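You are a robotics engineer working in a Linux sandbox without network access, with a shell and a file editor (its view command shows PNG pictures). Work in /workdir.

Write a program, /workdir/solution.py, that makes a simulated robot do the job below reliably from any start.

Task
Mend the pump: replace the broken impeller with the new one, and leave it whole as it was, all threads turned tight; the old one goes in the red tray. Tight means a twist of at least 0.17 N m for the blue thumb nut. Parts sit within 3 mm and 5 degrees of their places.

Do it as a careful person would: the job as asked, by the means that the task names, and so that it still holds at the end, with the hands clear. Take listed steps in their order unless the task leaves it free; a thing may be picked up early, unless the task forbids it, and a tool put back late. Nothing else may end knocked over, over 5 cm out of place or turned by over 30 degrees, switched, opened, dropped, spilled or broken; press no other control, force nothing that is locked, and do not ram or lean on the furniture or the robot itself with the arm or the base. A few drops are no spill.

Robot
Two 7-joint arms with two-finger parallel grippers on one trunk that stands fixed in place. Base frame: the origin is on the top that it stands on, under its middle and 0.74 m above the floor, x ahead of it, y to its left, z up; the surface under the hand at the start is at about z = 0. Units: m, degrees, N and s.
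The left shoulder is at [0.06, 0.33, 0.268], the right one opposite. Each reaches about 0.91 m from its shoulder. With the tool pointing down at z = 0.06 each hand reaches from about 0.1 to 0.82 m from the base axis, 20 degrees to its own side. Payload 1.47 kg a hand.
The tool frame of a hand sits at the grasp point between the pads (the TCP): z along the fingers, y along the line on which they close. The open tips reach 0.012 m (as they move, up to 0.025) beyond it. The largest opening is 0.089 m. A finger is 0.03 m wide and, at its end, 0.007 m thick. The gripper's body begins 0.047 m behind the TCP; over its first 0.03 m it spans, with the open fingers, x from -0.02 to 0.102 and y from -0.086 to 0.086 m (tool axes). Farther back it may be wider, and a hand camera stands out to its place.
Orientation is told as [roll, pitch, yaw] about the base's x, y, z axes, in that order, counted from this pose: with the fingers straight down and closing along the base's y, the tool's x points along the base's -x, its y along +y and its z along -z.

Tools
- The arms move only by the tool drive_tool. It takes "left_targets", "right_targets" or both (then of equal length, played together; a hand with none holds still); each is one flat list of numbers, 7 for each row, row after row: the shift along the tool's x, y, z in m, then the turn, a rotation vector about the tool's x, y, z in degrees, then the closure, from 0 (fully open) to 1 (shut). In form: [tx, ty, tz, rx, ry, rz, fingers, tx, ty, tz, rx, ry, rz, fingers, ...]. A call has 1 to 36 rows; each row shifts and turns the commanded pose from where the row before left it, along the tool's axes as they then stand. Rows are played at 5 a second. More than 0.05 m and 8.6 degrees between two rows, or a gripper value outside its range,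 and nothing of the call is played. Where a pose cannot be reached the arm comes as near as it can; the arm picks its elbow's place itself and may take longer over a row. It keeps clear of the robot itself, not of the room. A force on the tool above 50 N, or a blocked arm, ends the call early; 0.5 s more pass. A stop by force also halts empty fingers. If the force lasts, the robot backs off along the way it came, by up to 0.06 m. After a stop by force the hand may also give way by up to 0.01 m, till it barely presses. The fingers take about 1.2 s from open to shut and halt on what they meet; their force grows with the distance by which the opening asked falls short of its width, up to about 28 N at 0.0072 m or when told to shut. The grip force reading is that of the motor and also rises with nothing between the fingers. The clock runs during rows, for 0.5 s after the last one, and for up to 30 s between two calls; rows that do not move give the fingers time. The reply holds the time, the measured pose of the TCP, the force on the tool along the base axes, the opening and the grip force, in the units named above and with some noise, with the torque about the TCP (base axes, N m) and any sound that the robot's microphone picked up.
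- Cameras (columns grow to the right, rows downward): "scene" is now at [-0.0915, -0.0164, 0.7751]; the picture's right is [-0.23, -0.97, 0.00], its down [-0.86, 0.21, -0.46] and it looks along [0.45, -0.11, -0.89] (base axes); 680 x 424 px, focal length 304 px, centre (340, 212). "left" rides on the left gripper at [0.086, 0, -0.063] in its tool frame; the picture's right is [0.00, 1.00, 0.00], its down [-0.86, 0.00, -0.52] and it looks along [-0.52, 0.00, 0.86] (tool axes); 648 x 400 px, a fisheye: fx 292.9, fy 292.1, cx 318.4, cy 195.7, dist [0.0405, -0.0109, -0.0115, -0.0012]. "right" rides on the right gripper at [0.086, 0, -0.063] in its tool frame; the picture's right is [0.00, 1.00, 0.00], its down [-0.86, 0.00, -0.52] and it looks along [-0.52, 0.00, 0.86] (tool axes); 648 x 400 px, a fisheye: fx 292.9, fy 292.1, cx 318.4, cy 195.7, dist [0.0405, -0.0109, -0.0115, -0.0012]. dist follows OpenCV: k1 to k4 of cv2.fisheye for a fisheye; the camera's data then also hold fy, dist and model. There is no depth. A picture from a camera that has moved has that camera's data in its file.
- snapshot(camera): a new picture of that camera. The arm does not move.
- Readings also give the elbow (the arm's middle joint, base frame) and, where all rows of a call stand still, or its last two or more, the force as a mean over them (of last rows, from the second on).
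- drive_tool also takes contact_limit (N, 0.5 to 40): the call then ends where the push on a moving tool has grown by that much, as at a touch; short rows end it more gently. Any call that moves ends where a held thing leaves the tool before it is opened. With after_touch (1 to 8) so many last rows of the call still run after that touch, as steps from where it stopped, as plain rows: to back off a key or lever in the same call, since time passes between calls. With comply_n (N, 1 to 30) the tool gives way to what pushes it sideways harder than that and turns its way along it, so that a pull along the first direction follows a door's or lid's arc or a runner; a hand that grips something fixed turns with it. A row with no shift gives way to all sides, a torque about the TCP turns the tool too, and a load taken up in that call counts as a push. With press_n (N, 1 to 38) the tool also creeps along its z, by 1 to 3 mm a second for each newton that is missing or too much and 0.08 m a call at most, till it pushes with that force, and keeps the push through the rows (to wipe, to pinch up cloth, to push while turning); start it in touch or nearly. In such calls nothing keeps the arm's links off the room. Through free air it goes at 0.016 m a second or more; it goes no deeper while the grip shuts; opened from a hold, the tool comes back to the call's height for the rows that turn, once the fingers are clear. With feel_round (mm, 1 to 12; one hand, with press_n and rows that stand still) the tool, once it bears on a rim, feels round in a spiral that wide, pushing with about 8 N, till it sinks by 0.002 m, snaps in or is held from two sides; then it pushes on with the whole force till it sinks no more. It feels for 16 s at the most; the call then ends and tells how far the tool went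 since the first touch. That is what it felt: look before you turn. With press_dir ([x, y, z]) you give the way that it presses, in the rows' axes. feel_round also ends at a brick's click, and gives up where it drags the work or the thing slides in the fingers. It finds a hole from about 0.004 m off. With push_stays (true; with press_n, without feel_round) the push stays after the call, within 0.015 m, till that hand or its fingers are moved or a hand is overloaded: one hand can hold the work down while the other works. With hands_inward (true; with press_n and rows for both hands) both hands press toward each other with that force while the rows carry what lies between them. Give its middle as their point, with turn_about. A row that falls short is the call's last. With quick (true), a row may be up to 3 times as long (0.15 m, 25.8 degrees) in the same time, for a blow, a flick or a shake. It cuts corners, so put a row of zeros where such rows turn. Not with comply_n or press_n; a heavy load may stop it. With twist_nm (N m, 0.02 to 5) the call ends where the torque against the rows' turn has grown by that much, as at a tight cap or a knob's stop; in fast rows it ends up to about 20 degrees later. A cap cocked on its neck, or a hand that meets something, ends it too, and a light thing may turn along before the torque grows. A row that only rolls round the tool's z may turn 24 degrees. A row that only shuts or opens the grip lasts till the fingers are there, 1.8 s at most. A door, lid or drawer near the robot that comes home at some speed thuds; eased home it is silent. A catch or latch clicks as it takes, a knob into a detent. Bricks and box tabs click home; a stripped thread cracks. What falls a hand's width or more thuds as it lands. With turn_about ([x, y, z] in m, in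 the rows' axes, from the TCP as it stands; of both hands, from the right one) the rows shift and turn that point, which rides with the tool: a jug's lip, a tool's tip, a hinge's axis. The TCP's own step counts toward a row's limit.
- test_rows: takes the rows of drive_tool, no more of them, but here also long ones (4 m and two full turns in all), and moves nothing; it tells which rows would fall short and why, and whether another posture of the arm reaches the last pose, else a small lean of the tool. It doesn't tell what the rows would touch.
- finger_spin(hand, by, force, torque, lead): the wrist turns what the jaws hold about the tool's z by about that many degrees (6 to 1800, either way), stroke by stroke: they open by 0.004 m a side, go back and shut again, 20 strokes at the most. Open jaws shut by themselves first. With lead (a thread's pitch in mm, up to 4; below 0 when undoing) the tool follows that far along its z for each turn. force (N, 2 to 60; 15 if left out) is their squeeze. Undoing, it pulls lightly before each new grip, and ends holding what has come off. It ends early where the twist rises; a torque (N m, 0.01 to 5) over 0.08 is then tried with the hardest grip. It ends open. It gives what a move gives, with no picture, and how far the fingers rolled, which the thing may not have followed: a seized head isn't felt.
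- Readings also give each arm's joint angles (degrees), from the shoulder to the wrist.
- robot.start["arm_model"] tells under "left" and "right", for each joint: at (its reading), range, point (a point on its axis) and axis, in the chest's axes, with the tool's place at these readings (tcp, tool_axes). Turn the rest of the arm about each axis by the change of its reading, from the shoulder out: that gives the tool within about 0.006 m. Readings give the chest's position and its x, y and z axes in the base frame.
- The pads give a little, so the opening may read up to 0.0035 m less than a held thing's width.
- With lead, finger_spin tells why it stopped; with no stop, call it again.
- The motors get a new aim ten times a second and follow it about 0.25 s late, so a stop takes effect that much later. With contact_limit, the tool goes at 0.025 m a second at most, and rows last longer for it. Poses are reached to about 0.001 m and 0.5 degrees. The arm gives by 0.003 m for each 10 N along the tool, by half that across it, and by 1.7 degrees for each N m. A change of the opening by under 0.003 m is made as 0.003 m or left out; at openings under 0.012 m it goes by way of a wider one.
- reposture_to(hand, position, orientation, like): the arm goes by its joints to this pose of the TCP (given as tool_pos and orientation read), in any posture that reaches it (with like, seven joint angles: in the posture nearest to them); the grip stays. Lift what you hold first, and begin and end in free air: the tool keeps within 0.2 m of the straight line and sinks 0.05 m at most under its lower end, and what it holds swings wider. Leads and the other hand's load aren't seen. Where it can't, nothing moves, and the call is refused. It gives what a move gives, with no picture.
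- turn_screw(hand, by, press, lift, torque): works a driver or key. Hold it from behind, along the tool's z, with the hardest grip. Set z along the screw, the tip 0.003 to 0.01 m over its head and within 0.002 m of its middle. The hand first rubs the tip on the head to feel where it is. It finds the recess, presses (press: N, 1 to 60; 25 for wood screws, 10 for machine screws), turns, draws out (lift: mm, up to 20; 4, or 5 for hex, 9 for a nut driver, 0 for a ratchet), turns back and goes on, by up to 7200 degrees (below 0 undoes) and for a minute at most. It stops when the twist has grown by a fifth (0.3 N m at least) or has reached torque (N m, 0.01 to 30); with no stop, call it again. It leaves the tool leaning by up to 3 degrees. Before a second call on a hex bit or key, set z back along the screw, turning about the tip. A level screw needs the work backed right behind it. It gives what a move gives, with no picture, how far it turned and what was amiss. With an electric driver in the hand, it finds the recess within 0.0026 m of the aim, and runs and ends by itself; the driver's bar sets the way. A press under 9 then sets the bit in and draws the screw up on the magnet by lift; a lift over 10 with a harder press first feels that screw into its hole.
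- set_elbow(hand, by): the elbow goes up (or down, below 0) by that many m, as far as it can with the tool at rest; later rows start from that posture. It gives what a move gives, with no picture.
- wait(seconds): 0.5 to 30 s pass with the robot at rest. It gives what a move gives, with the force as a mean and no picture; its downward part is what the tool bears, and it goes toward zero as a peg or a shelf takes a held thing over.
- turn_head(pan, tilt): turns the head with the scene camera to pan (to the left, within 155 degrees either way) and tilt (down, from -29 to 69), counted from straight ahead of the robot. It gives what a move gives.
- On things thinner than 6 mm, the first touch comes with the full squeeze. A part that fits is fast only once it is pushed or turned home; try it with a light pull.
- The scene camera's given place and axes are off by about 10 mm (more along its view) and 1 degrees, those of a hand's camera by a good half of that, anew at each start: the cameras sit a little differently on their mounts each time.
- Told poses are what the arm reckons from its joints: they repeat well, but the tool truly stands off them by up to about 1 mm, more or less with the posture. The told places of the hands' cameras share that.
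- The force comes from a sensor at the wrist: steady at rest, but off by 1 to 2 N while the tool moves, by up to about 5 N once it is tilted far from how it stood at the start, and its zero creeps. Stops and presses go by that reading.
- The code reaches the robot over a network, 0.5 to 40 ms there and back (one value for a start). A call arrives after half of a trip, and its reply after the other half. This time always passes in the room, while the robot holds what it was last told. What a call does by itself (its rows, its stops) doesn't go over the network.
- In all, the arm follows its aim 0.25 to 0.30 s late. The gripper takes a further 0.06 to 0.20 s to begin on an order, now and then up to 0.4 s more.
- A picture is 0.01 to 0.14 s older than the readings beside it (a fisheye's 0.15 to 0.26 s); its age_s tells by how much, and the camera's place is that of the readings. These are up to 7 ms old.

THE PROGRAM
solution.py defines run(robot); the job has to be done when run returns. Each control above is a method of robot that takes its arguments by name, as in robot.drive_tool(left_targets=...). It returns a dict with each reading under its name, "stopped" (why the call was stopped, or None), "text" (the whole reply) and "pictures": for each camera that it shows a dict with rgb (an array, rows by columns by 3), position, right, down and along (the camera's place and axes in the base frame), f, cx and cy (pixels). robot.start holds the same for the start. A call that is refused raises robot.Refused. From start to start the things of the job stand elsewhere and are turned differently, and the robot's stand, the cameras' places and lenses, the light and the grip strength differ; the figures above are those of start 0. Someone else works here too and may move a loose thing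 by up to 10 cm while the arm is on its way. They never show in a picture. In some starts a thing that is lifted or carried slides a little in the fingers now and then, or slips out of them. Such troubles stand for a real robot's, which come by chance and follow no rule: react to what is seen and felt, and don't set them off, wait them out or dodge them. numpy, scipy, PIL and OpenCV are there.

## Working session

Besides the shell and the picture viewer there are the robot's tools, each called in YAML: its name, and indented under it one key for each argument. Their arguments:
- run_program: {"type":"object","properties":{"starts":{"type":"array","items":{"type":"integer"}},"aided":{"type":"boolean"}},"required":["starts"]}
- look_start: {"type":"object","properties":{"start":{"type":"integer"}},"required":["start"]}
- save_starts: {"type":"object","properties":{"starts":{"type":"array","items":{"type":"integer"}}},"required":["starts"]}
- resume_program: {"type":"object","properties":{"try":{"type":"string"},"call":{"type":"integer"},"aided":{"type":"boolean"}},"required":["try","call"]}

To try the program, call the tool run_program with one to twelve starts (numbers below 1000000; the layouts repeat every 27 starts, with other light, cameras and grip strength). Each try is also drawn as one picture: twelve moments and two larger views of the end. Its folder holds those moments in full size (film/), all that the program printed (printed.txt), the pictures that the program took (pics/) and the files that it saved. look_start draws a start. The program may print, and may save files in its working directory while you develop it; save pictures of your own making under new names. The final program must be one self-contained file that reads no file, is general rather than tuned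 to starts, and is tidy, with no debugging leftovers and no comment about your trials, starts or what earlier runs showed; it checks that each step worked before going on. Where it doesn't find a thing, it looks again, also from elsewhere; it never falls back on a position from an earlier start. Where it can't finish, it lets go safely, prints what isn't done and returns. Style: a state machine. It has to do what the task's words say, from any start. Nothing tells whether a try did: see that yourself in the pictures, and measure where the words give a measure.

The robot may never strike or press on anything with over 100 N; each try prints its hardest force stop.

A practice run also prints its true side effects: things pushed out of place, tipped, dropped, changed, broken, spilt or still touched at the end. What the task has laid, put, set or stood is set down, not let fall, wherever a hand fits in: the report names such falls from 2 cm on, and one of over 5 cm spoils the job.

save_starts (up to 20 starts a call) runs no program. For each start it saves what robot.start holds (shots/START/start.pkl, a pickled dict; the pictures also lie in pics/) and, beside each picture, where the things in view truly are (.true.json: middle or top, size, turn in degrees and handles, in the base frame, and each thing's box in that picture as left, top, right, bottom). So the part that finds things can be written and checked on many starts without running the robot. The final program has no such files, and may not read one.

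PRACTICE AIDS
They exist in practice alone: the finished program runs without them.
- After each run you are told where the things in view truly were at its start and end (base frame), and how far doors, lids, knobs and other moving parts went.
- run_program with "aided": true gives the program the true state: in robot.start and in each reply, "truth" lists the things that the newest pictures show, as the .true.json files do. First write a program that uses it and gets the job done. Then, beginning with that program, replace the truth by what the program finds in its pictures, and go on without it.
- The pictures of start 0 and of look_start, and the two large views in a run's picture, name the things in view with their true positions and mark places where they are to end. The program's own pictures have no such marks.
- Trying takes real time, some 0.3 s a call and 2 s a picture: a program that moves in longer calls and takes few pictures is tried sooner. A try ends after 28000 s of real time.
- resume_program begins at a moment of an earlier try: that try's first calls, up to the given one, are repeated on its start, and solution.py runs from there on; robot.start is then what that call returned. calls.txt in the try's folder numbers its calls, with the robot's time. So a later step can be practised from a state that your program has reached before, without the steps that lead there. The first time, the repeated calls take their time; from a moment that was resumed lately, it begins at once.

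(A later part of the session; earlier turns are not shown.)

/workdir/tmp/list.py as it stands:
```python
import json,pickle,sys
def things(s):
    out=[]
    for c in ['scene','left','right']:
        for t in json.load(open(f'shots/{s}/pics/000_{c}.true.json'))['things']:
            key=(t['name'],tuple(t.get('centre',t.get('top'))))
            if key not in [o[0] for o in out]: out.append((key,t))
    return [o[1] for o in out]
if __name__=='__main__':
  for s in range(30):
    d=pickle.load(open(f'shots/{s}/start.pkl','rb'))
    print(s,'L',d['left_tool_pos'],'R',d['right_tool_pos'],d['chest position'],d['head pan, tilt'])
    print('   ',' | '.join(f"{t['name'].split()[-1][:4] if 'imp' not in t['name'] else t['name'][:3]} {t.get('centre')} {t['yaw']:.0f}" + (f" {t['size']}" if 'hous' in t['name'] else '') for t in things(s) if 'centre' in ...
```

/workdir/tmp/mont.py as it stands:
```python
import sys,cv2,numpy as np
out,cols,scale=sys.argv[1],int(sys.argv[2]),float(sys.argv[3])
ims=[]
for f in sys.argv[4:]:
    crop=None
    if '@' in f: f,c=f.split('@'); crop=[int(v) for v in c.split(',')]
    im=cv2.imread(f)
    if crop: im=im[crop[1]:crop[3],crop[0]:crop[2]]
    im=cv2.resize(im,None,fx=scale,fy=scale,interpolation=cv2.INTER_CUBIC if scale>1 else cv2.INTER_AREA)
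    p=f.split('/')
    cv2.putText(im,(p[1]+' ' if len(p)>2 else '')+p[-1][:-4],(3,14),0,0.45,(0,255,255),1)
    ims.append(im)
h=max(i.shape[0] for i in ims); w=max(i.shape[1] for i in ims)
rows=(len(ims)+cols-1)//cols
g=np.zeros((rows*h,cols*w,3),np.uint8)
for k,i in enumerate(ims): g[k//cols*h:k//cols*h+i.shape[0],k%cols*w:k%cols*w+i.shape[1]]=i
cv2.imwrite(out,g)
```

View /workdir/start0/pics/000_scene.png

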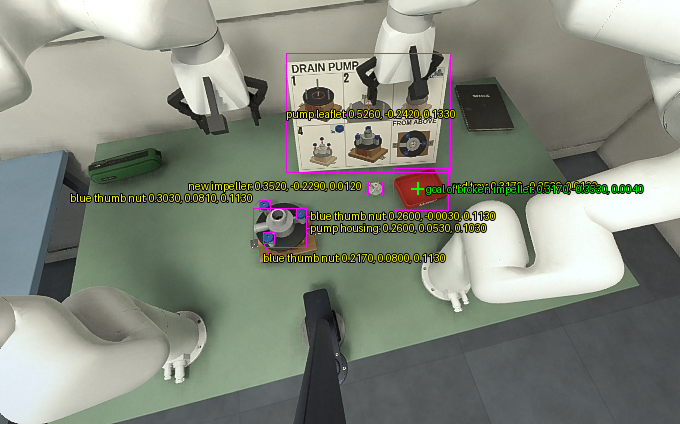

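```bash
cd /workdir && ls runs/003_start0/pics runs/007_start0/pics runs/008_start0/pics | grep png | tr '\n' ' '; python3 tmp/mont.py tmp/a.png 2 1.0 runs/003_start0/pics/017_left.png runs/003_start0/pics/019_left.png runs/003_start0/pics/021_left.png runs/003_start0/pics/024_left.png runs/005_start0/pics/073_left.png runs/005_start0/pics/076_right.png; cat runs/003_start0/pics/017_left.json; python3 tmp/list.py | head -60
```

```text
000_left.png 000_right.png 000_scene.png 002_right.png 004_right.png 006_right.png 009_right.png 011_right.png 013_right.png 017_left.png 019_left.png 021_left.png 024_left.png 210_right.png 221_right.png 223_right.png 226_right.png 229_right.png 231_right.png 233_right.png 235_right.png 237_right.png 239_right.png 241_left.png 248_right.png 250_right.png 253_right.png 255_right.png 257_right.png 259_right.png 261_right.png 269_right.png 273_right.png 275_right.png 277_right.png 279_right.png 281_right.png 283_right.png 285_right.png 289_right.png 293_right.png 295_right.png 297_right.png 299_right.png 301_right.png 303_right.png 306_right.png 309_right.png 311_right.png 313_right.png 315_right.png {"position": [0.1747, 0.0494, 0.263], "right": [-0.0024, 1.0, -0.0015], "down": [0.8559, 0.0029, 0.5171], "along": [0.5171, 0.0, -0.8559], "f": 292.9, "cx": 318.4, "cy": 195.7, "fy": 292.1, "dist": [0.0405, -0.0109, -0.0115, -0.0012], "model": "fisheye", "age_s": 0.189}0 L [0.3807, 0.0907, 0.3239] R [0.3899, -0.2493, 0.3159] [0.0, 0.0, 0.2681] [-13.4, 62.7]
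    new [0.352, -0.229, 0.012] -42 | hous [0.26, 0.053, 0.103] -90 [0.127, 0.103, 0.058] | nut [0.26, -0.003, 0.113] -90 | nut [0.303, 0.081, 0.113] -90 | nut [0.217, 0.08, 0.113] -90 | bro [0.26, 0.05, 0.086] -90 | leaf [0.526, -0.242, 0.133] -98 | tray [0.317, -0.353, 0.013] -84
1 L [0.3767, 0.1072, 0.406] R [0.3794, -0.2645, 0.3449] [-0.0, -0.0001, 0.268] [-13.5, 63.3]
    new [0.206, -0.24, 0.012] 46 | hous [0.26, 0.053, 0.103] -90 [0.127, 0.103, 0.058] | nut [0.26, -0.003, 0.113] -90 | nut [0.303, 0.081, 0.113] -90 | nut [0.217, 0.08, 0.113] -90 | bro [0.26, 0.05, 0.086] -90 | leaf [0.465, -0.267, 0.133] -93 | tray [0.247, -0.373, 0.013] -72
2 L [0.3642, 0.1448, 0.3379] R [0.4003, -0.2317, 0.3298] [-0.0001, -0.0001, 0.2681] [-17.6, 61.2]
    new [0.256, 0.027, 0.012] -135 | hous [0.16, 0.003, 0.103] -90 [0.127, 0.103, 0.058] | nut [0.16, -0.053, 0.113] -90 | nut [0.203, 0.03, 0.113] -90 | nut [0.117, 0.03, 0.113] -90 | bro [0.16, 0.0, 0.086] -90 | leaf [0.416, -0.275, 0.133] -87 | case [0.486, 0.425, 0.03] -83
3 L [0.4627, -0.017, 0.3424] R [0.3803, -0.5159, 0.3167] [-0.0001, -0.0001, 0.2681] [-16.0, 64.9]
    new [0.261, -0.184, 0.012] -11 | hous [0.147, -0.062, 0.103] -45 [0.127, 0.103, 0.058] | nut [0.186, -0.101, 0.113] -45 | nut [0.158, -0.011, 0.113] -45 | nut [0.096, -0.073, 0.113] -45 | bro [0.148, -0.064, 0.086] -45 | leaf [0.487, -0.081, 0.133] -56 | tray [0.36, -0.446, 0.013] -58
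4 L [0.3457, 0.3074, 0.3935] R [0.4627, 0.0047, 0.3467] [-0.0, 0.0, 0.268] [11.7, 70.3]
    new [0.315, 0.089, 0.012] -99 | hous [0.21, 0.103, 0.103] -90 [0.127, 0.103, 0.058] | nut [0.21, 0.047, 0.113] -90 | nut [0.253, 0.13, 0.113] -90 | nut [0.167, 0.13, 0.113] -90 | leaf [0.415, -0.201, 0.133] -99
5 L [0.3904, -0.0277, 0.3914] R [0.3259, -0.5028, 0.4172] [0.0001, -0.0001, 0.2681] [-38.3, 59.2]
    new [0.235, -0.218, 0.012] 46 | hous [0.147, -0.062, 0.103] -45 [0.127, 0.103, 0.058] | nut [0.186, -0.101, 0.113] -45 | nut [0.158, -0.011, 0.113] -45 | nut [0.096, -0.073, 0.113] -45 | bro [0.148, -0.064, 0.086] -45 | leaf [0.503, -0.088, 0.133] -43 | tray [0.297, -0.398, 0.013] 170
6 L [0.3092, 0.2387, 0.4124] R [0.3907, -0.0302, 0.3102] [0.0, 0.0001, 0.2681] [-0.2, 67.3]
    new [0.122, 0.14, 0.012] 32 | hous [0.21, 0.103, 0.103] -90 [0.127, 0.103, 0.058] | nut [0.21, 0.047, 0.113] -90 | nut [0.253, 0.13, 0.113] -90 | nut [0.167, 0.13, 0.113] -90 | bro [0.21, 0.1, 0.086] -90 | leaf [0.462, -0.132, 0.133] -86 | tray [0.205, -0.203, 0.013] -168
7 L [0.3842, -0.0746, 0.3438] R [0.3896, -0.4429, 0.329] [-0.0001, 0.0001, 0.2678] [-28.6, 62.4]
    new [0.355, -0.254, 0.012] 81 | hous [0.147, -0.062, 0.103] -45 [0.127, 0.103, 0.058] | nut [0.186, -0.101, 0.113] -45 | nut [0.158, -0.011, 0.113] -45 | nut [0.096, -0.073, 0.113] -45 | bro [0.148, -0.064, 0.086] -45 | leaf [0.538, -0.084, 0.133] -27 | tray [0.403, -0.424, 0.013] -27
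8 L [0.3171, -0.0444, 0.417] R [0.3208, -0.3764, 0.4013] [-0.0001, -0.0, 0.2681] [-34.0, 61.9]
    new [0.241, -0.35, 0.012] 31 | hous [0.147, -0.062, 0.103] -45 [0.127, 0.103, 0.058] | nut [0.186, -0.101, 0.113] -45 | nut [0.158, -0.011, 0.113] -45 | nut [0.096, -0.073, 0.113] -45 | bro [0.148, -0.064, 0.086] -45 | leaf [0.504, -0.019, 0.133] -27 | tray [0.35, -0.441, 0.013] 139
9 L [0.3912, -0.0124, 0.3889] R [0.3648, -0.4645, 0.3898] [0.0, -0.0001, 0.2681] [-22.3, 64.0]
    new [0.321, -0.197, 0.012] -154 | hous [0.147, -0.062, 0.103] -45 [0.127, 0.103, 0.058] | nut [0.186, -0.101, 0.113] -45 | nut [0.158, -0.011, 0.113] -45 | nut [0.096, -0.073, 0.113] -45 | bro [0.148, -0.064, 0.086] -45 | leaf [0.473, -0.002, 0.133] -33 | tray [0.339, -0.44, 0.013] -80
10 L [0.4627, -0.0128, 0.3388] R [0.4164, -0.4391, 0.3082] [-0.0001, -0.0001, 0.2679] [-20.2, 70.8]
    new [0.143, -0.219, 0.012] 12 | hous [0.21, -0.047, 0.103] -90 [0.127, 0.103, 0.058] | nut [0.21, -0.103, 0.113] -90 | nut [0.253, -0.02, 0.113] -90 | nut [0.167, -0.02, 0.113] -90 | bro [0.21, -0.05, 0.086] -90 | leaf [0.506, -0.205, 0.133] -101
11 L [0.3871, 0.2548, 0.37] R [0.3868, -0.0651, 0.3496] [0.0, 0.0002, 0.268] [4.1, 65.9]
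    new [0.32, -0.011, 0.012] -44 | hous [0.26, 0.103, 0.103] -90 [0.127, 0.103, 0.058] | nut [0.26, 0.047, 0.113] -90 | nut [0.303, 0.13, 0.113] -90 | nut [0.217, 0.13, 0.113] -90 | bro [0.26, 0.1, 0.086] -90 | leaf [0.546, -0.148, 0.133] -88 | tray [0.166, -0.051, 0.013] -117
12 L [0.3859, -0.0672, 0.3296] R [0.3438, -0.4862, 0.38] [0.0, -0.0001, 0.2681] [-28.1, 63.9]
    new [0.371, -0.205, 0.012] -110 | hous [0.147, -0.062, 0.103] -45 [0.127, 0.103, 0.058] | nut [0.186, -0.101, 0.113] -45 | nut [0.158, -0.011, 0.113] -45 | nut [0.096, -0.073, 0.113] -45 | bro [0.148, -0.064, 0.086] -45 | leaf [0.496, -0.006, 0.133] -57 | tray [0.371, -0.371, 0.013] 45
13 L [0.3402, 0.1933, 0.357] R [0.379, -0.0996, 0.4013] [-0.0, 0.0001, 0.268] [-13.5, 63.3]
    new [0.249, -0.147, 0.012] 2 | hous [0.21, 0.103, 0.103] -90 [0.127, 0.103, 0.058] | nut [0.21, 0.047, 0.113] -90 | nut [0.253, 0.13, 0.113] -90 | nut [0.167, 0.13, 0.113] -90 | bro [0.21, 0.1, 0.086] -90 | leaf [0.484, -0.016, 0.133] -91
14 L [0.3204, 0.2257, 0.3882] R [0.3704, -0.1266, 0.3222] [0.0, -0.0001, 0.2679] [-6.1, 59.2]
    new [0.334, -0.053, 0.012] 98 | hous [0.26, 0.103, 0.103] -90 [0.127, 0.103, 0.058] | nut [0.26, 0.047, 0.113] -90 | nut [0.303, 0.131, 0.113] -90 | nut [0.217, 0.13, 0.113] -90 | bro [0.26, 0.1, 0.086] -90 | leaf [0.545, -0.166, 0.133] -71 | tray [0.229, -0.241, 0.013] 25
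15 L [0.3878, 0.0528, 0.3138] R [0.307, -0.243, 0.4136] [-0.0002, -0.0, 0.2681] [-1.4, 69.1]
    new [0.322, -0.245, 0.012] 176 | hous [0.21, 0.003, 0.103] -90 [0.127, 0.103, 0.058] | nut [0.21, -0.053, 0.113] -90 | nut [0.253, 0.03, 0.113] -90 | nut [0.167, 0.03, 0.113] -90 | bro [0.21, 0.0, 0.086] -90 | leaf [0.548, -0.215, 0.133] -88
16 L [0.2958, 0.2567, 0.4089] R [0.5178, -0.0885, 0.3609] [-0.0, 0.0001, 0.2682] [-18.7, 66.1]
    new [0.141, -0.047, 0.012] -70 | hous [0.21, 0.103, 0.103] -90 [0.127, 0.103, 0.058] | nut [0.21, 0.047, 0.113] -90 | nut [0.253, 0.13, 0.113] -90 | nut [0.167, 0.13, 0.113] -90 | bro [0.21, 0.1, 0.086] -90 | leaf [0.447, -0.033, 0.133] -85
17 L [0.3493, 0.3034, 0.327] R [0.3892, -0.0455, 0.332] [0.0001, -0.0, 0.2679] [0.8, 64.5]
    new [0.172, 0.126, 0.012] -24 | hous [0.26, 0.103, 0.103] -90 [0.127, 0.103, 0.058] | nut [0.26, 0.047, 0.113] -90 | nut [0.303, 0.131, 0.113] -90 | nut [0.217, 0.13, 0.113] -90 | bro [0.26, 0.1, 0.086] -90 | leaf [0.523, -0.12, 0.133] -92 | tray [0.243, -0.118, 0.013] 167 | case [0.586, 0.525, 0.03] -83
18 L [0.4621, -0.0238, 0.3307] R [0.4188, -0.4377, 0.4057] [-0.0, 0.0, 0.268] [-24.2, 63.8]
    new [0.129, -0.203, 0.012] 58 | hous [0.147, -0.062, 0.103] -45 [0.127, 0.103, 0.058] | nut [0.186, -0.101, 0.113] -45 | nut [0.158, -0.011, 0.113] -45 | nut [0.096, -0.073, 0.113] -45 | bro [0.148, -0.064, 0.086] -45 | leaf [0.473, -0.052, 0.133] -32 | tray [0.339, -0.376, 0.013] -20
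19 L [0.3172, -0.0482, 0.4032] R [0.394, -0.5157, 0.3984] [0.0001, 0.0001, 0.268] [-18.2, 64.2]
    new [0.201, -0.352, 0.012] -32 | hous [0.147, -0.062, 0.103] -45 [0.127, 0.103, 0.058] | nut [0.186, -0.101, 0.113] -45 | nut [0.158, -0.011, 0.113] -45 | nut [0.096, -0.073, 0.113] -45 | bro [0.148, -0.064, 0.086] -45 | leaf [0.506, -0.056, 0.133] -62 | tray [0.367, -0.46, 0.013] -29
20 L [0.3912, -0.0112, 0.402] R [0.4027, -0.4567, 0.3742] [-0.0001, -0.0002, 0.2679] [-45.4, 68.8]
    new [0.232, -0.163, 0.012] 11 | hous [0.147, -0.062, 0.103] -45 [0.127, 0.103, 0.058] | nut [0.186, -0.101, 0.113] -45 | nut [0.158, -0.011, 0.113] -45 | nut [0.096, -0.073, 0.113] -45 | bro [0.148, -0.064, 0.086] -45 | leaf [0.529, -0.032, 0.133] -42 | tray [0.361, -0.424, 0.013] -66
21 L [0.4628, -0.0066, 0.3265] R [0.385, -0.4267, 0.3696] [0.0001, -0.0, 0.2681] [-35.7, 64.1]
    new [0.116, -0.073, 0.012] -103 | hous [0.21, -0.047, 0.103] -90 [0.127, 0.103, 0.058] | nut [0.21, -0.103, 0.113] -90 | nut [0.253, -0.02, 0.113] -90 | nut [0.167, -0.02, 0.113] -90 | leaf [0.484, -0.17, 0.133] -100 | tray [0.177, -0.367, 0.013] 82
22 L [0.3197, -0.0291, 0.3976] R [0.3392, -0.3145, 0.3727] [-0.0, -0.0002, 0.2681] [-12.6, 63.6]
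    new [0.28, -0.207, 0.012] -46 | hous [0.21, -0.047, 0.103] -90 [0.127, 0.103, 0.058] | nut [0.21, -0.103, 0.113] -90 | nut [0.253, -0.02, 0.113] -90 | nut [0.167, -0.02, 0.113] -90 | bro [0.21, -0.05, 0.086] -90 | leaf [0.538, -0.294, 0.133] -95 | tray [0.289, -0.34, 0.013] 149
23 L [0.3644, 0.1436, 0.401] R [0.3677, -0.1356, 0.3514] [-0.0001, 0.0001, 0.2679] [-20.5, 65.7]
    new [0.165, 0.054, 0.012] -158 | hous [0.26, 0.053, 0.103] -90 [0.127, 0.103, 0.058] | nut [0.26, -0.003, 0.113] -90 | nut [0.303, 0.081, 0.113] -90 | nut [0.217, 0.08, 0.113] -90 | bro [0.26, 0.05, 0.086] -90 | leaf [0.558, -0.206, 0.133] -102 | tray [0.226, -0.317, 0.013] -60
24 L [0.3634, 0.1464, 0.4041] R [0.3415, -0.1917, 0.3575] [-0.0001, 0.0, 0.268] [-24.2, 62.5]
    new [0.398, 0.018, 0.012] 7 | hous [0.26, 0.053, 0.103] -90 [0.127, 0.103, 0.058] | nut [0.26, -0.003, 0.113] -90 | nut [0.303, 0.081, 0.113] -90 | nut [0.217, 0.08, 0.113] -90 | bro [0.26, 0.05, 0.086] -90 | leaf [0.517, -0.248, 0.133] -83 | tray [0.273, -0.413, 0.013] -83
25 L [0.3919, -0.0011, 0.4032] R [0.3636, -0.5278, 0.3521] [0.0001, 0.0, 0.2679] [-18.6, 63.9]
    new [0.386, -0.153, 0.012] 85 | hous [0.147, -0.062, 0.103] -45 [0.127, 0.103, 0.058] | nut [0.186, -0.101, 0.113] -45 | nut [0.158, -0.011, 0.113] -45 | nut [0.096, -0.073, 0.113] -45 | bro [0.148, -0.064, 0.086] -45 | leaf [0.53, -0.04, 0.133] -54 | tray [0.362, -0.423, 0.013] -31
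26 L [0.3401, 0.1932, 0.4163] R [0.3652, -0.1408, 0.3102] [-0.0002, 0.0, 0.2681] [-9.8, 62.9]
    new [0.372, -0.018, 0.012] -62 | hous [0.26, 0.053, 0.103] -90 [0.127, 0.103, 0.058] | nut [0.26, -0.003, 0.113] -90 | nut [0.303, 0.081, 0.113] -90 | nut [0.217, 0.08, 0.113] -90 | bro [0.26, 0.05, 0.086] -90 | leaf [0.551, -0.213, 0.133] -82 | tray [0.23, -0.249, 0.013] -84
27 L [0.3778, 0.1012, 0.3966] R [0.3459, -0.1839, 0.4041] [0.0, -0.0, 0.268] [-11.9, 62.7]
    new [0.352, -0.229, 0.012] -42 | hous [0.26, 0.053, 0.103] -90 [0.127, 0.103, 0.058] | nut [0.26, -0.003, 0.113] -90 | nut [0.303, 0.08, 0.113] -90 | nut [0.217, 0.08, 0.113] -90 | bro [0.26, 0.05, 0.086] -90 | leaf [0.526, -0.242, 0.133] -98 | tray [0.317, -0.353, 0.013] -84
28 L [0.3754, 0.1127, 0.3973] R [0.3397, -0.1948, 0.3585] [-0.0002, 0.0001, 0.2682] [-23.7, 63.7]
    new [0.206, -0.24, 0.012] 46 | hous [0.26, 0.053, 0.103] -90 [0.127, 0.103, 0.058] | nut [0.26, -0.003, 0.113] -90 | nut [0.303, 0.08, 0.113] -90 | nut [0.217, 0.08, 0.113] -90 | bro [0.26, 0.05, 0.086] -90 | leaf [0.465, -0.267, 0.133] -93 | tray [0.246, -0.373, 0.013] -72
29 L [0.3624, 0.1474, 0.4077] R [0.4247, -0.2834, 0.3949] [-0.0002, 0.0001, 0.2682] [-21.5, 64.7]
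    new [0.256, 0.027, 0.012] -135 | hous [0.16, 0.003, 0.103] -90 [0.127, 0.103, 0.058] | nut [0.16, -0.053, 0.113] -90 | nut [0.203, 0.03, 0.113] -90 | nut [0.117, 0.03, 0.113] -90 | bro [0.16, 0.0, 0.086] -90 | leaf [0.416, -0.275, 0.133] -87
```

View /workdir/tmp/a.png

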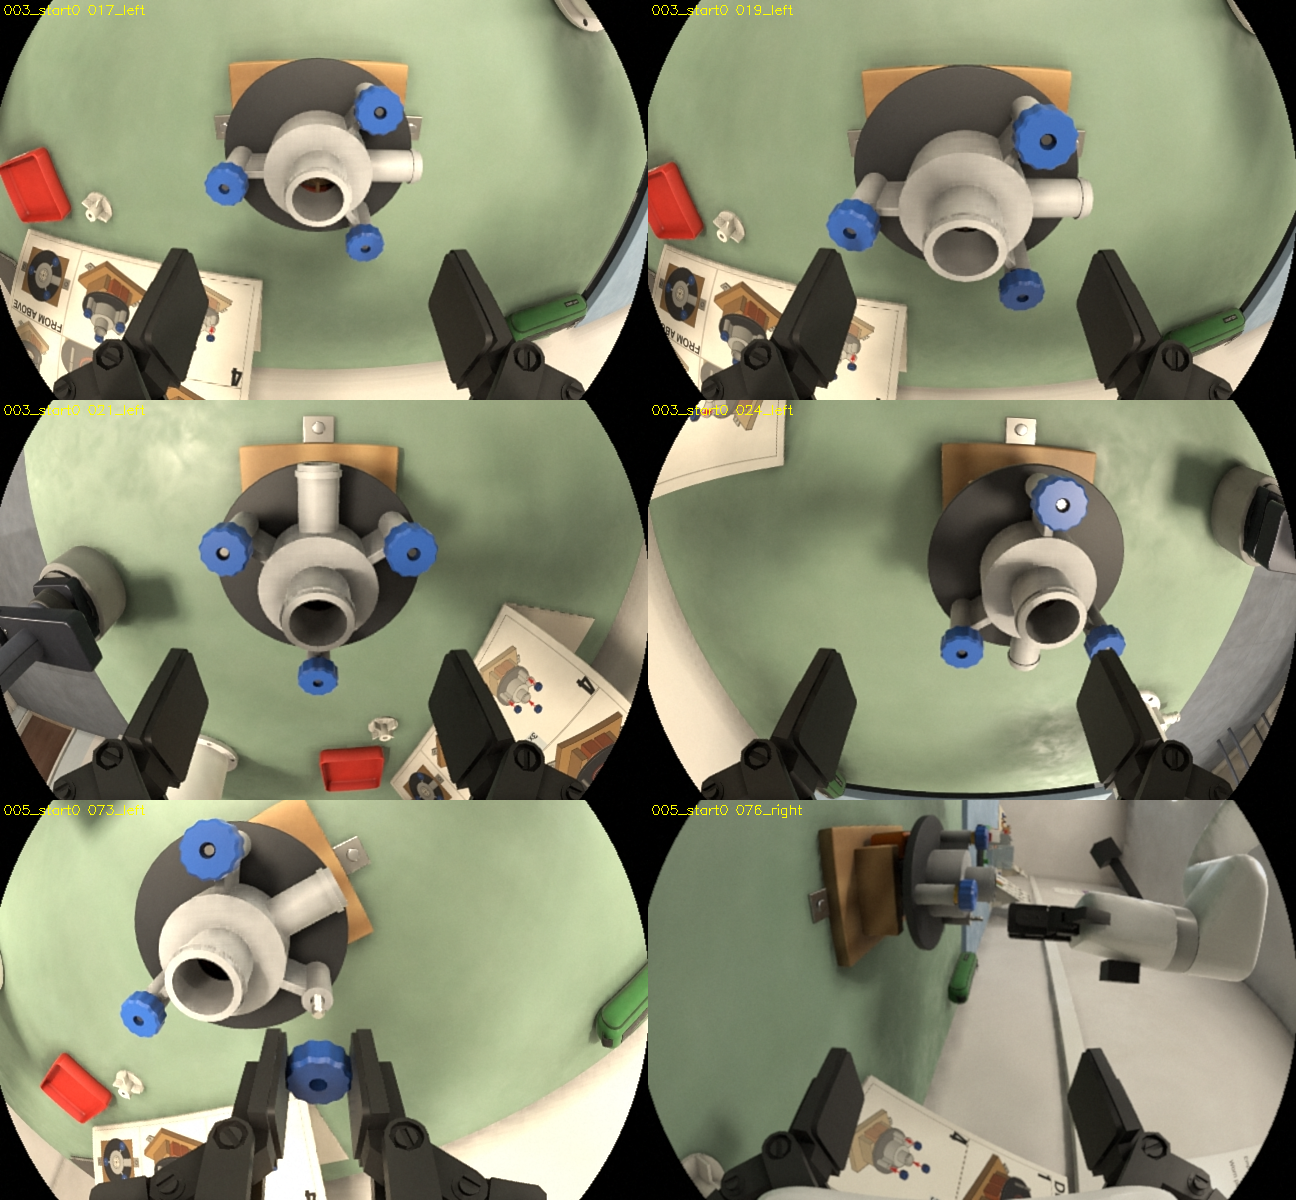

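```bash
cd /workdir && python3 tmp/mont.py tmp/a.png 3 0.8 runs/007_start0/pics/{221,223,226,231,235,239,248,253,257}_right.png; python3 tmp/mont.py tmp/b.png 3 0.8 runs/008_start0/pics/{269,275,281,285,293,295,301,309,315}_right.png
```

```text
(no output)
```

View /workdir/tmp/a.png

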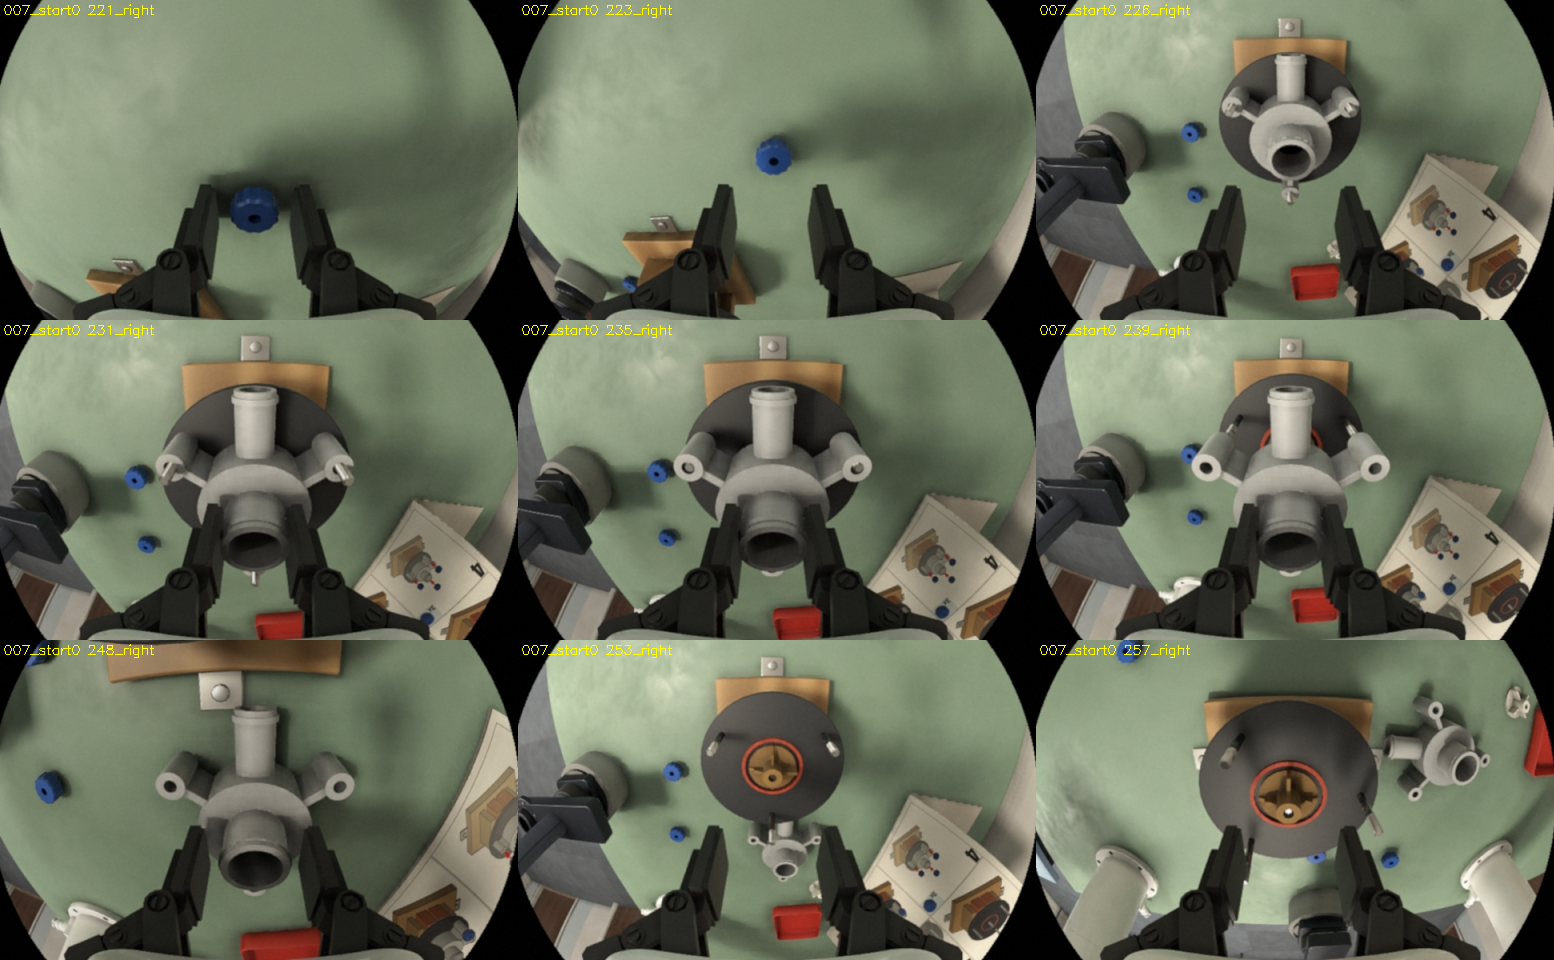

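View /workdir/tmp/b.png

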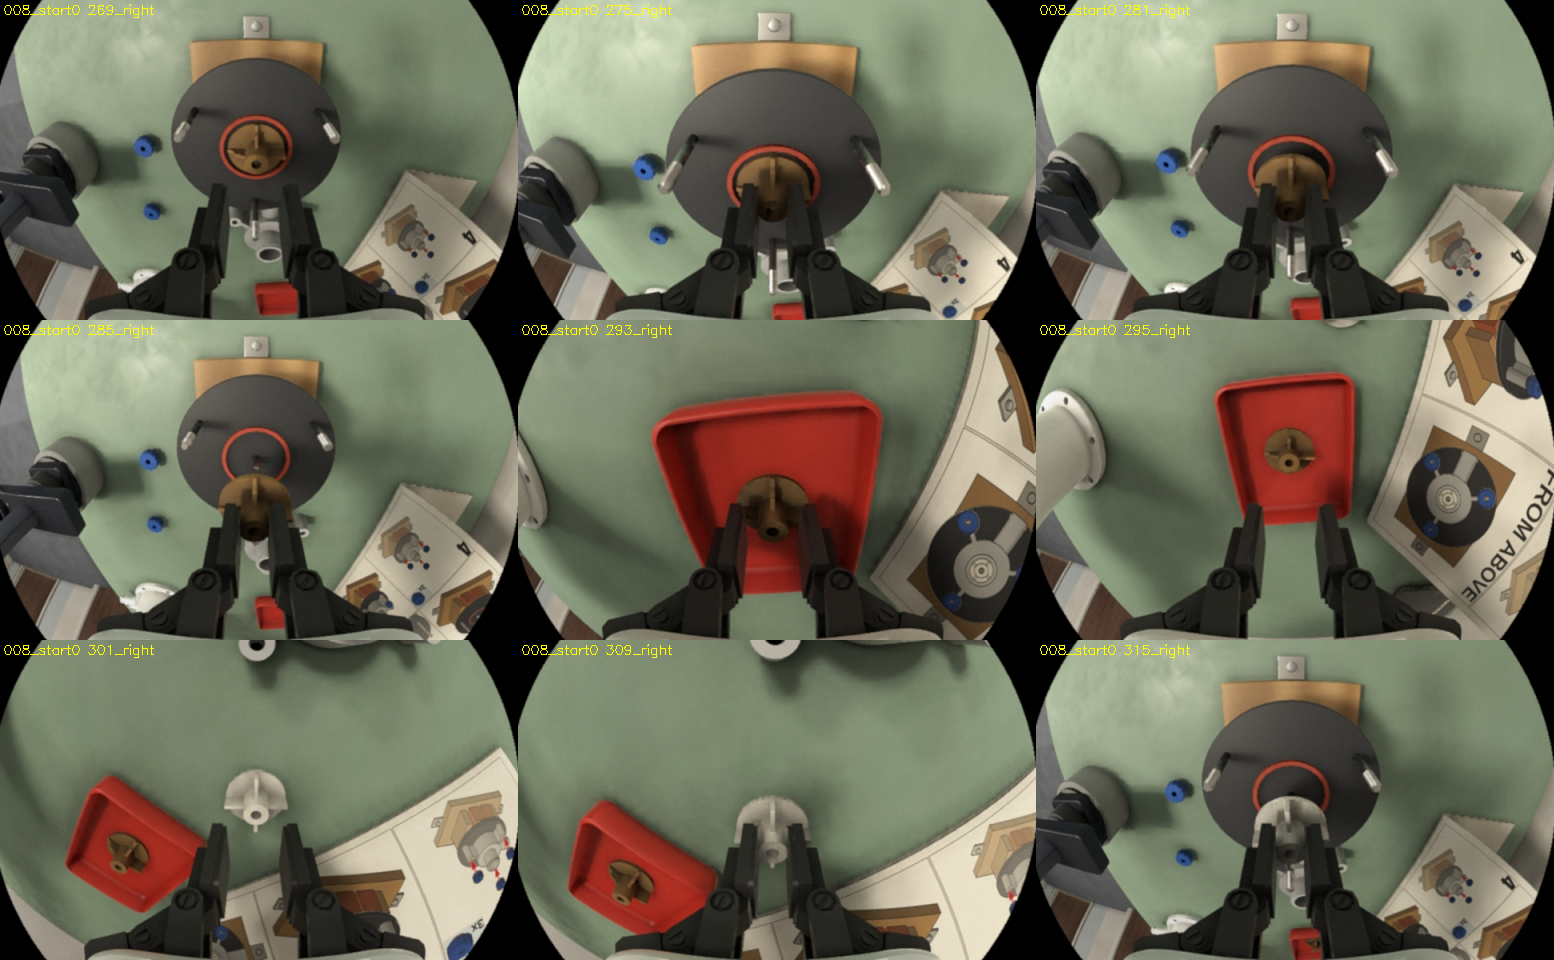

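```bash
cd /workdir && python3 tmp/mont.py tmp/a.png 3 4 runs/003_start0/pics/019_left.png@340,85,460,195 runs/005_start0/pics/073_left.png@255,165,375,315 runs/007_start0/pics/257_right.png@255,140,375,250 runs/007_start0/pics/253_right.png@258,100,378,210 runs/008_start0/pics/301_right.png@258,145,378,255 runs/008_start0/pics/295_right.png@258,110,378,220; python3 tmp/mont.py tmp/b.png 2 2.6 runs/007_start0/pics/248_right.png@180,60,460,330 runs/007_start0/pics/239_right.png@180,50,460,330 runs/003_start0/pics/019_left.png@170,50,460,330 runs/005_start0/pics/076_right.png@150,0,440,200; ls runs/011_start12/pics | grep png | tr '\n' ' '
```

```text
000_left.png 000_right.png 000_scene.png 005_right.png 011_right.png 
```

View /workdir/tmp/a.png

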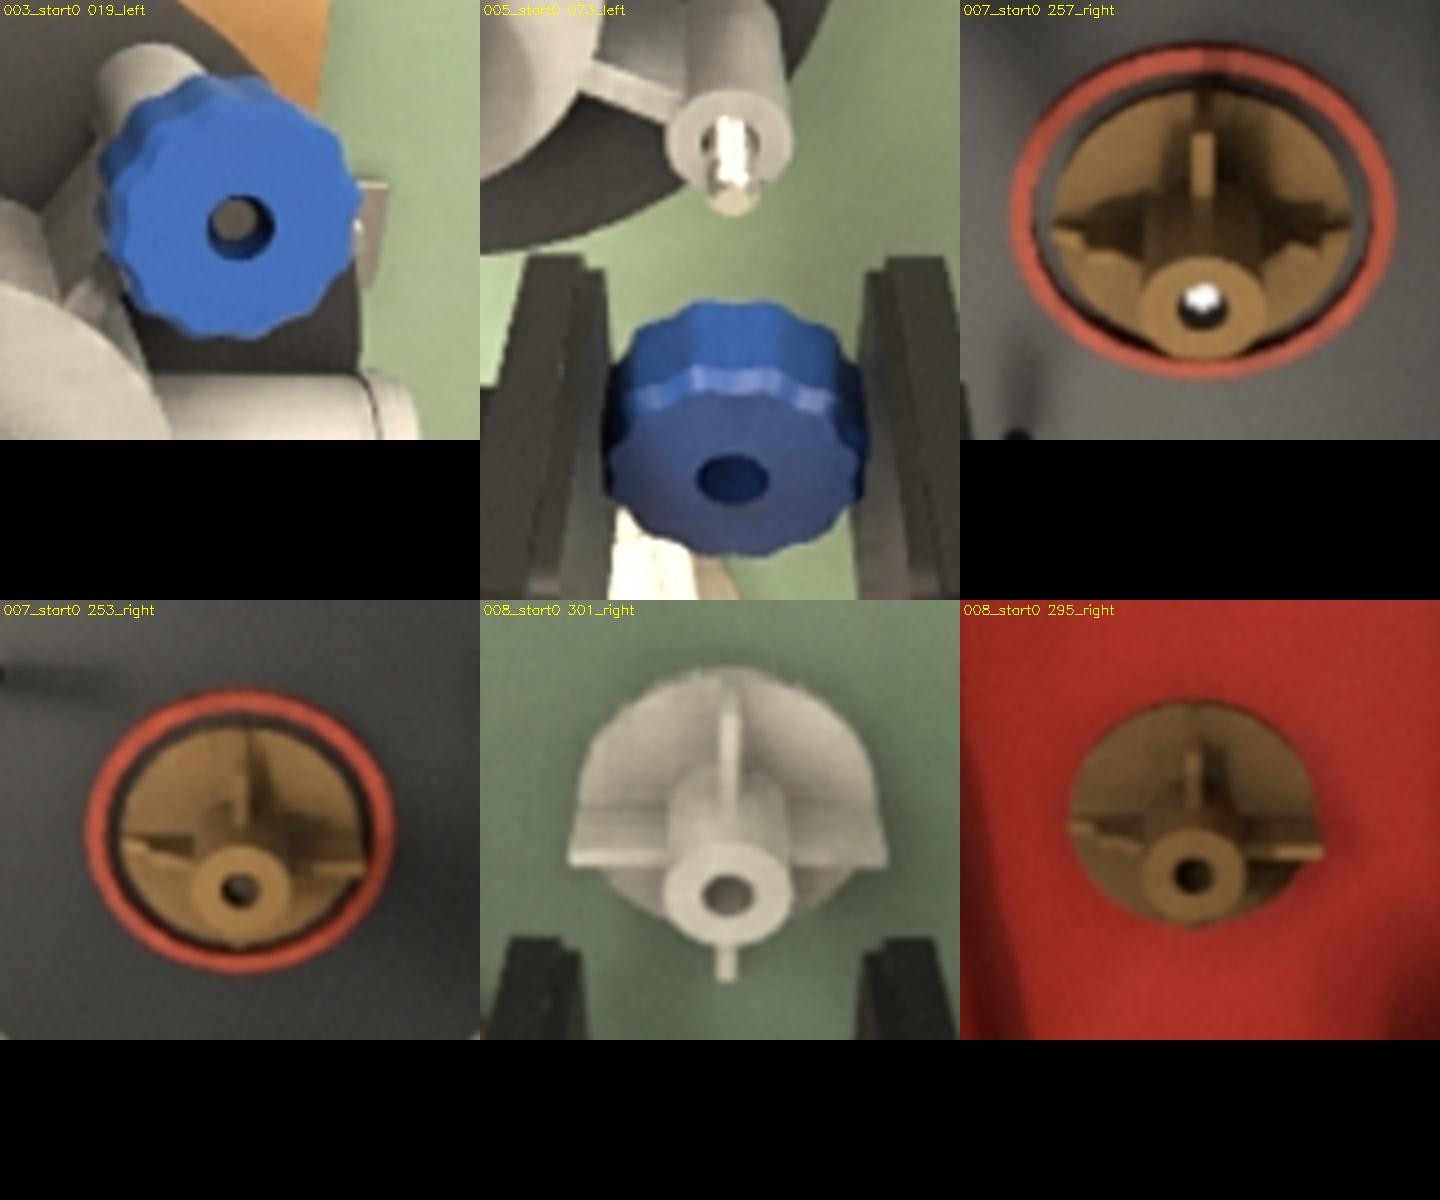

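View /workdir/tmp/b.png

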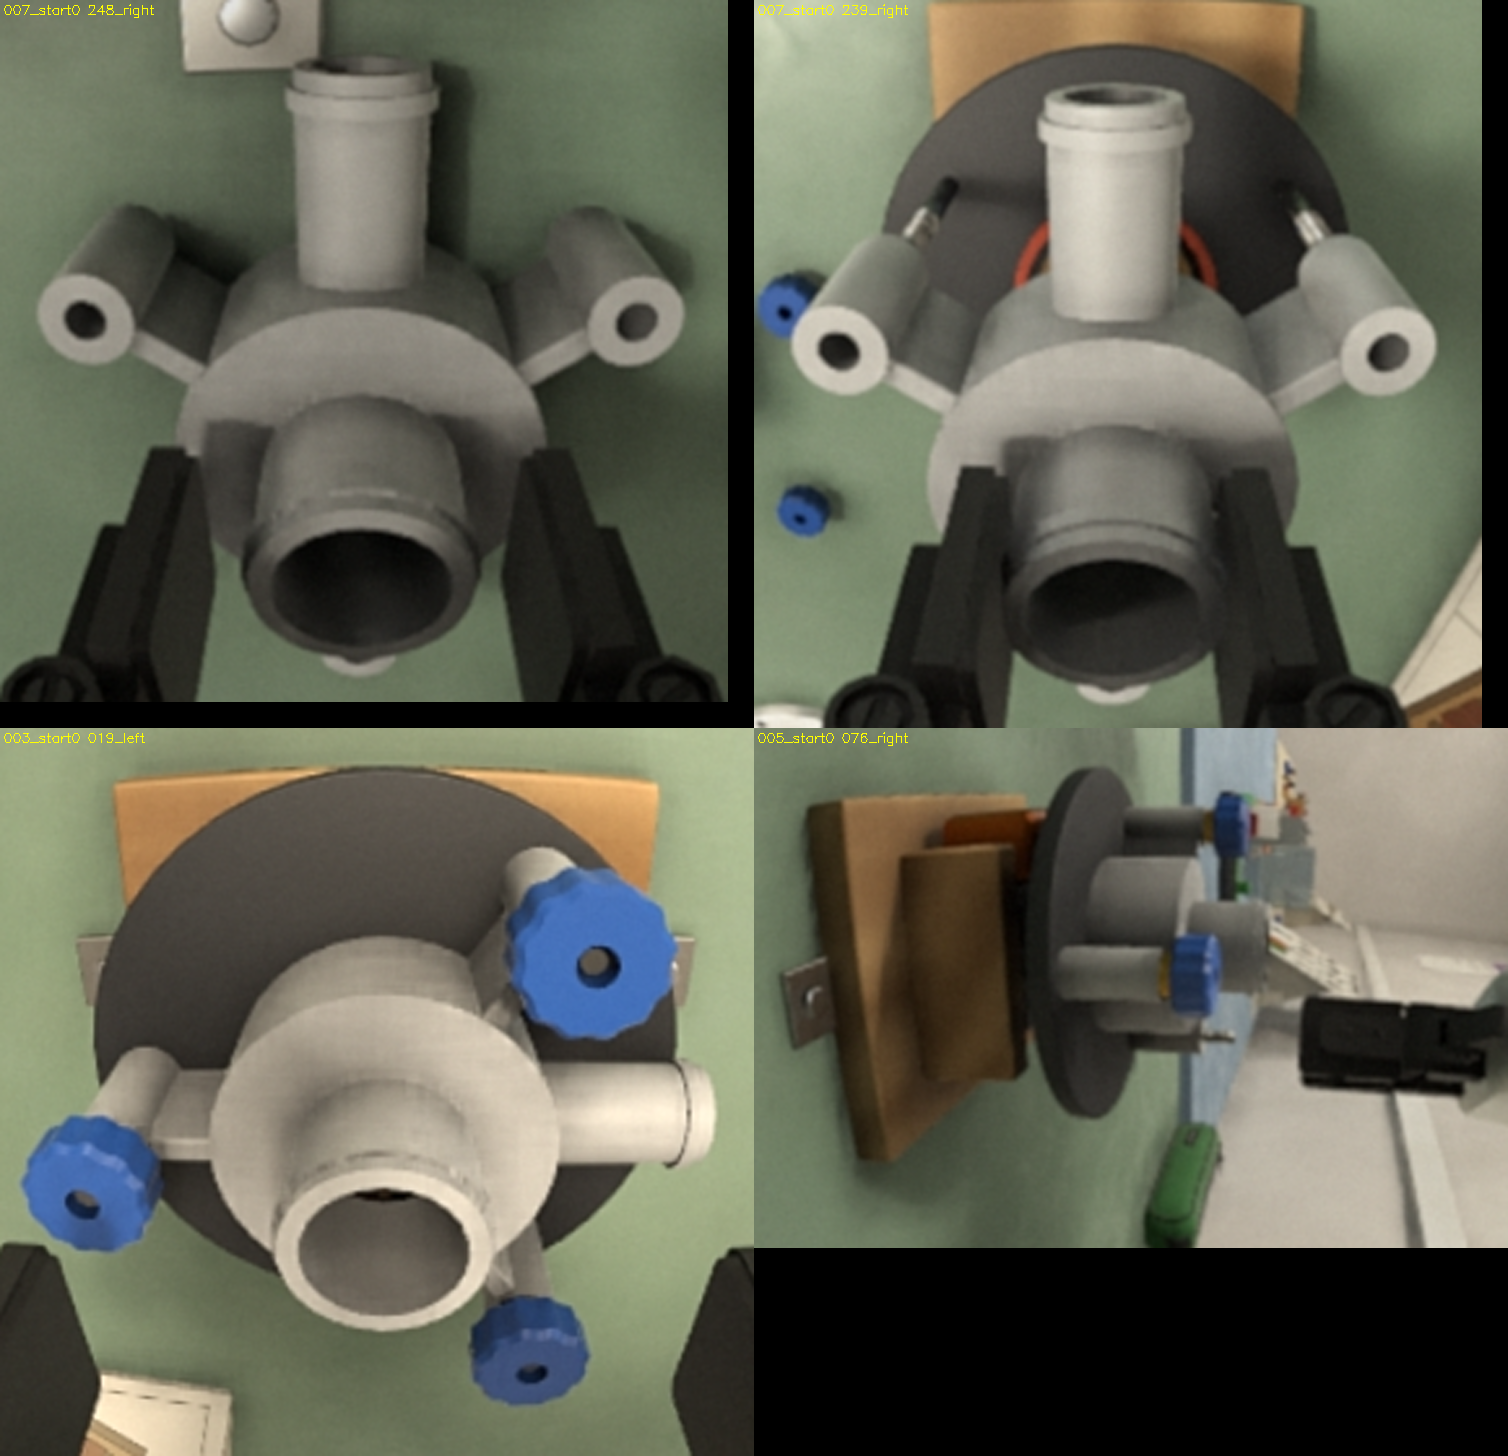

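```bash
cd /workdir && python3 tmp/mont.py tmp/a.png 6 0.4 $(for s in 0 1 2 3 4 5 6 7 8 9 10 11 12 13 14 15 16 17 18 19 20 21 22 23 24 25 26 27 28 29 30 31 32 33 34 35; do echo shots/$s/pics/000_right.png; done); for s in 0 1 2 3 4 5; do cat shots/$s/pics/000_right.json; echo; done
```

```text
{"position": [0.3054, -0.2485, 0.3789], "right": [-0.0003, 1.0, -0.0013], "down": [0.8558, 0.0009, 0.5173], "along": [0.5173, -0.0009, -0.8558], "f": 292.9, "cx": 318.4, "cy": 195.7, "fy": 292.1, "dist": [0.0405, -0.0109, -0.0115, -0.0012], "model": "fisheye", "age_s": 0.183}
{"position": [0.2943, -0.2628, 0.4083], "right": [-0.0014, 1.0, -0.0008], "down": [0.8561, 0.0016, 0.5169], "along": [0.5169, -0.0, -0.8561], "f": 292.9, "cx": 318.4, "cy": 195.7, "fy": 292.1, "dist": [0.0405, -0.0109, -0.0115, -0.0012], "model": "fisheye", "age_s": 0.157}
{"position": [0.3162, -0.231, 0.3931], "right": [0.0022, 1.0, -0.0021], "down": [0.8575, -0.0009, 0.5146], "along": [0.5146, -0.003, -0.8575], "f": 292.9, "cx": 318.4, "cy": 195.7, "fy": 292.1, "dist": [0.0405, -0.0109, -0.0115, -0.0012], "model": "fisheye", "age_s": 0.253}
{"position": [0.2952, -0.5172, 0.3799], "right": [0.0013, 1.0, -0.0], "down": [0.855, -0.0011, 0.5185], "along": [0.5185, -0.0007, -0.855], "f": 292.9, "cx": 318.4, "cy": 195.7, "fy": 292.1, "dist": [0.0405, -0.0109, -0.0115, -0.0012], "model": "fisheye", "age_s": 0.173}
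{"position": [0.3772, 0.0031, 0.41], "right": [-0.0024, 1.0, -0.0008], "down": [0.856, 0.0024, 0.517], "along": [0.517, 0.0006, -0.856], "f": 292.9, "cx": 318.4, "cy": 195.7, "fy": 292.1, "dist": [0.0405, -0.0109, -0.0115, -0.0012], "model": "fisheye", "age_s": 0.23}
{"position": [0.2387, -0.5012, 0.4802], "right": [-0.002, 1.0, -0.0024], "down": [0.856, 0.0029, 0.5169], "along": [0.5169, -0.001, -0.856], "f": 292.9, "cx": 318.4, "cy": 195.7, "fy": 292.1, "dist": [0.0405, -0.0109, -0.0115, -0.0012], "model": "fisheye", "age_s": 0.187}
```

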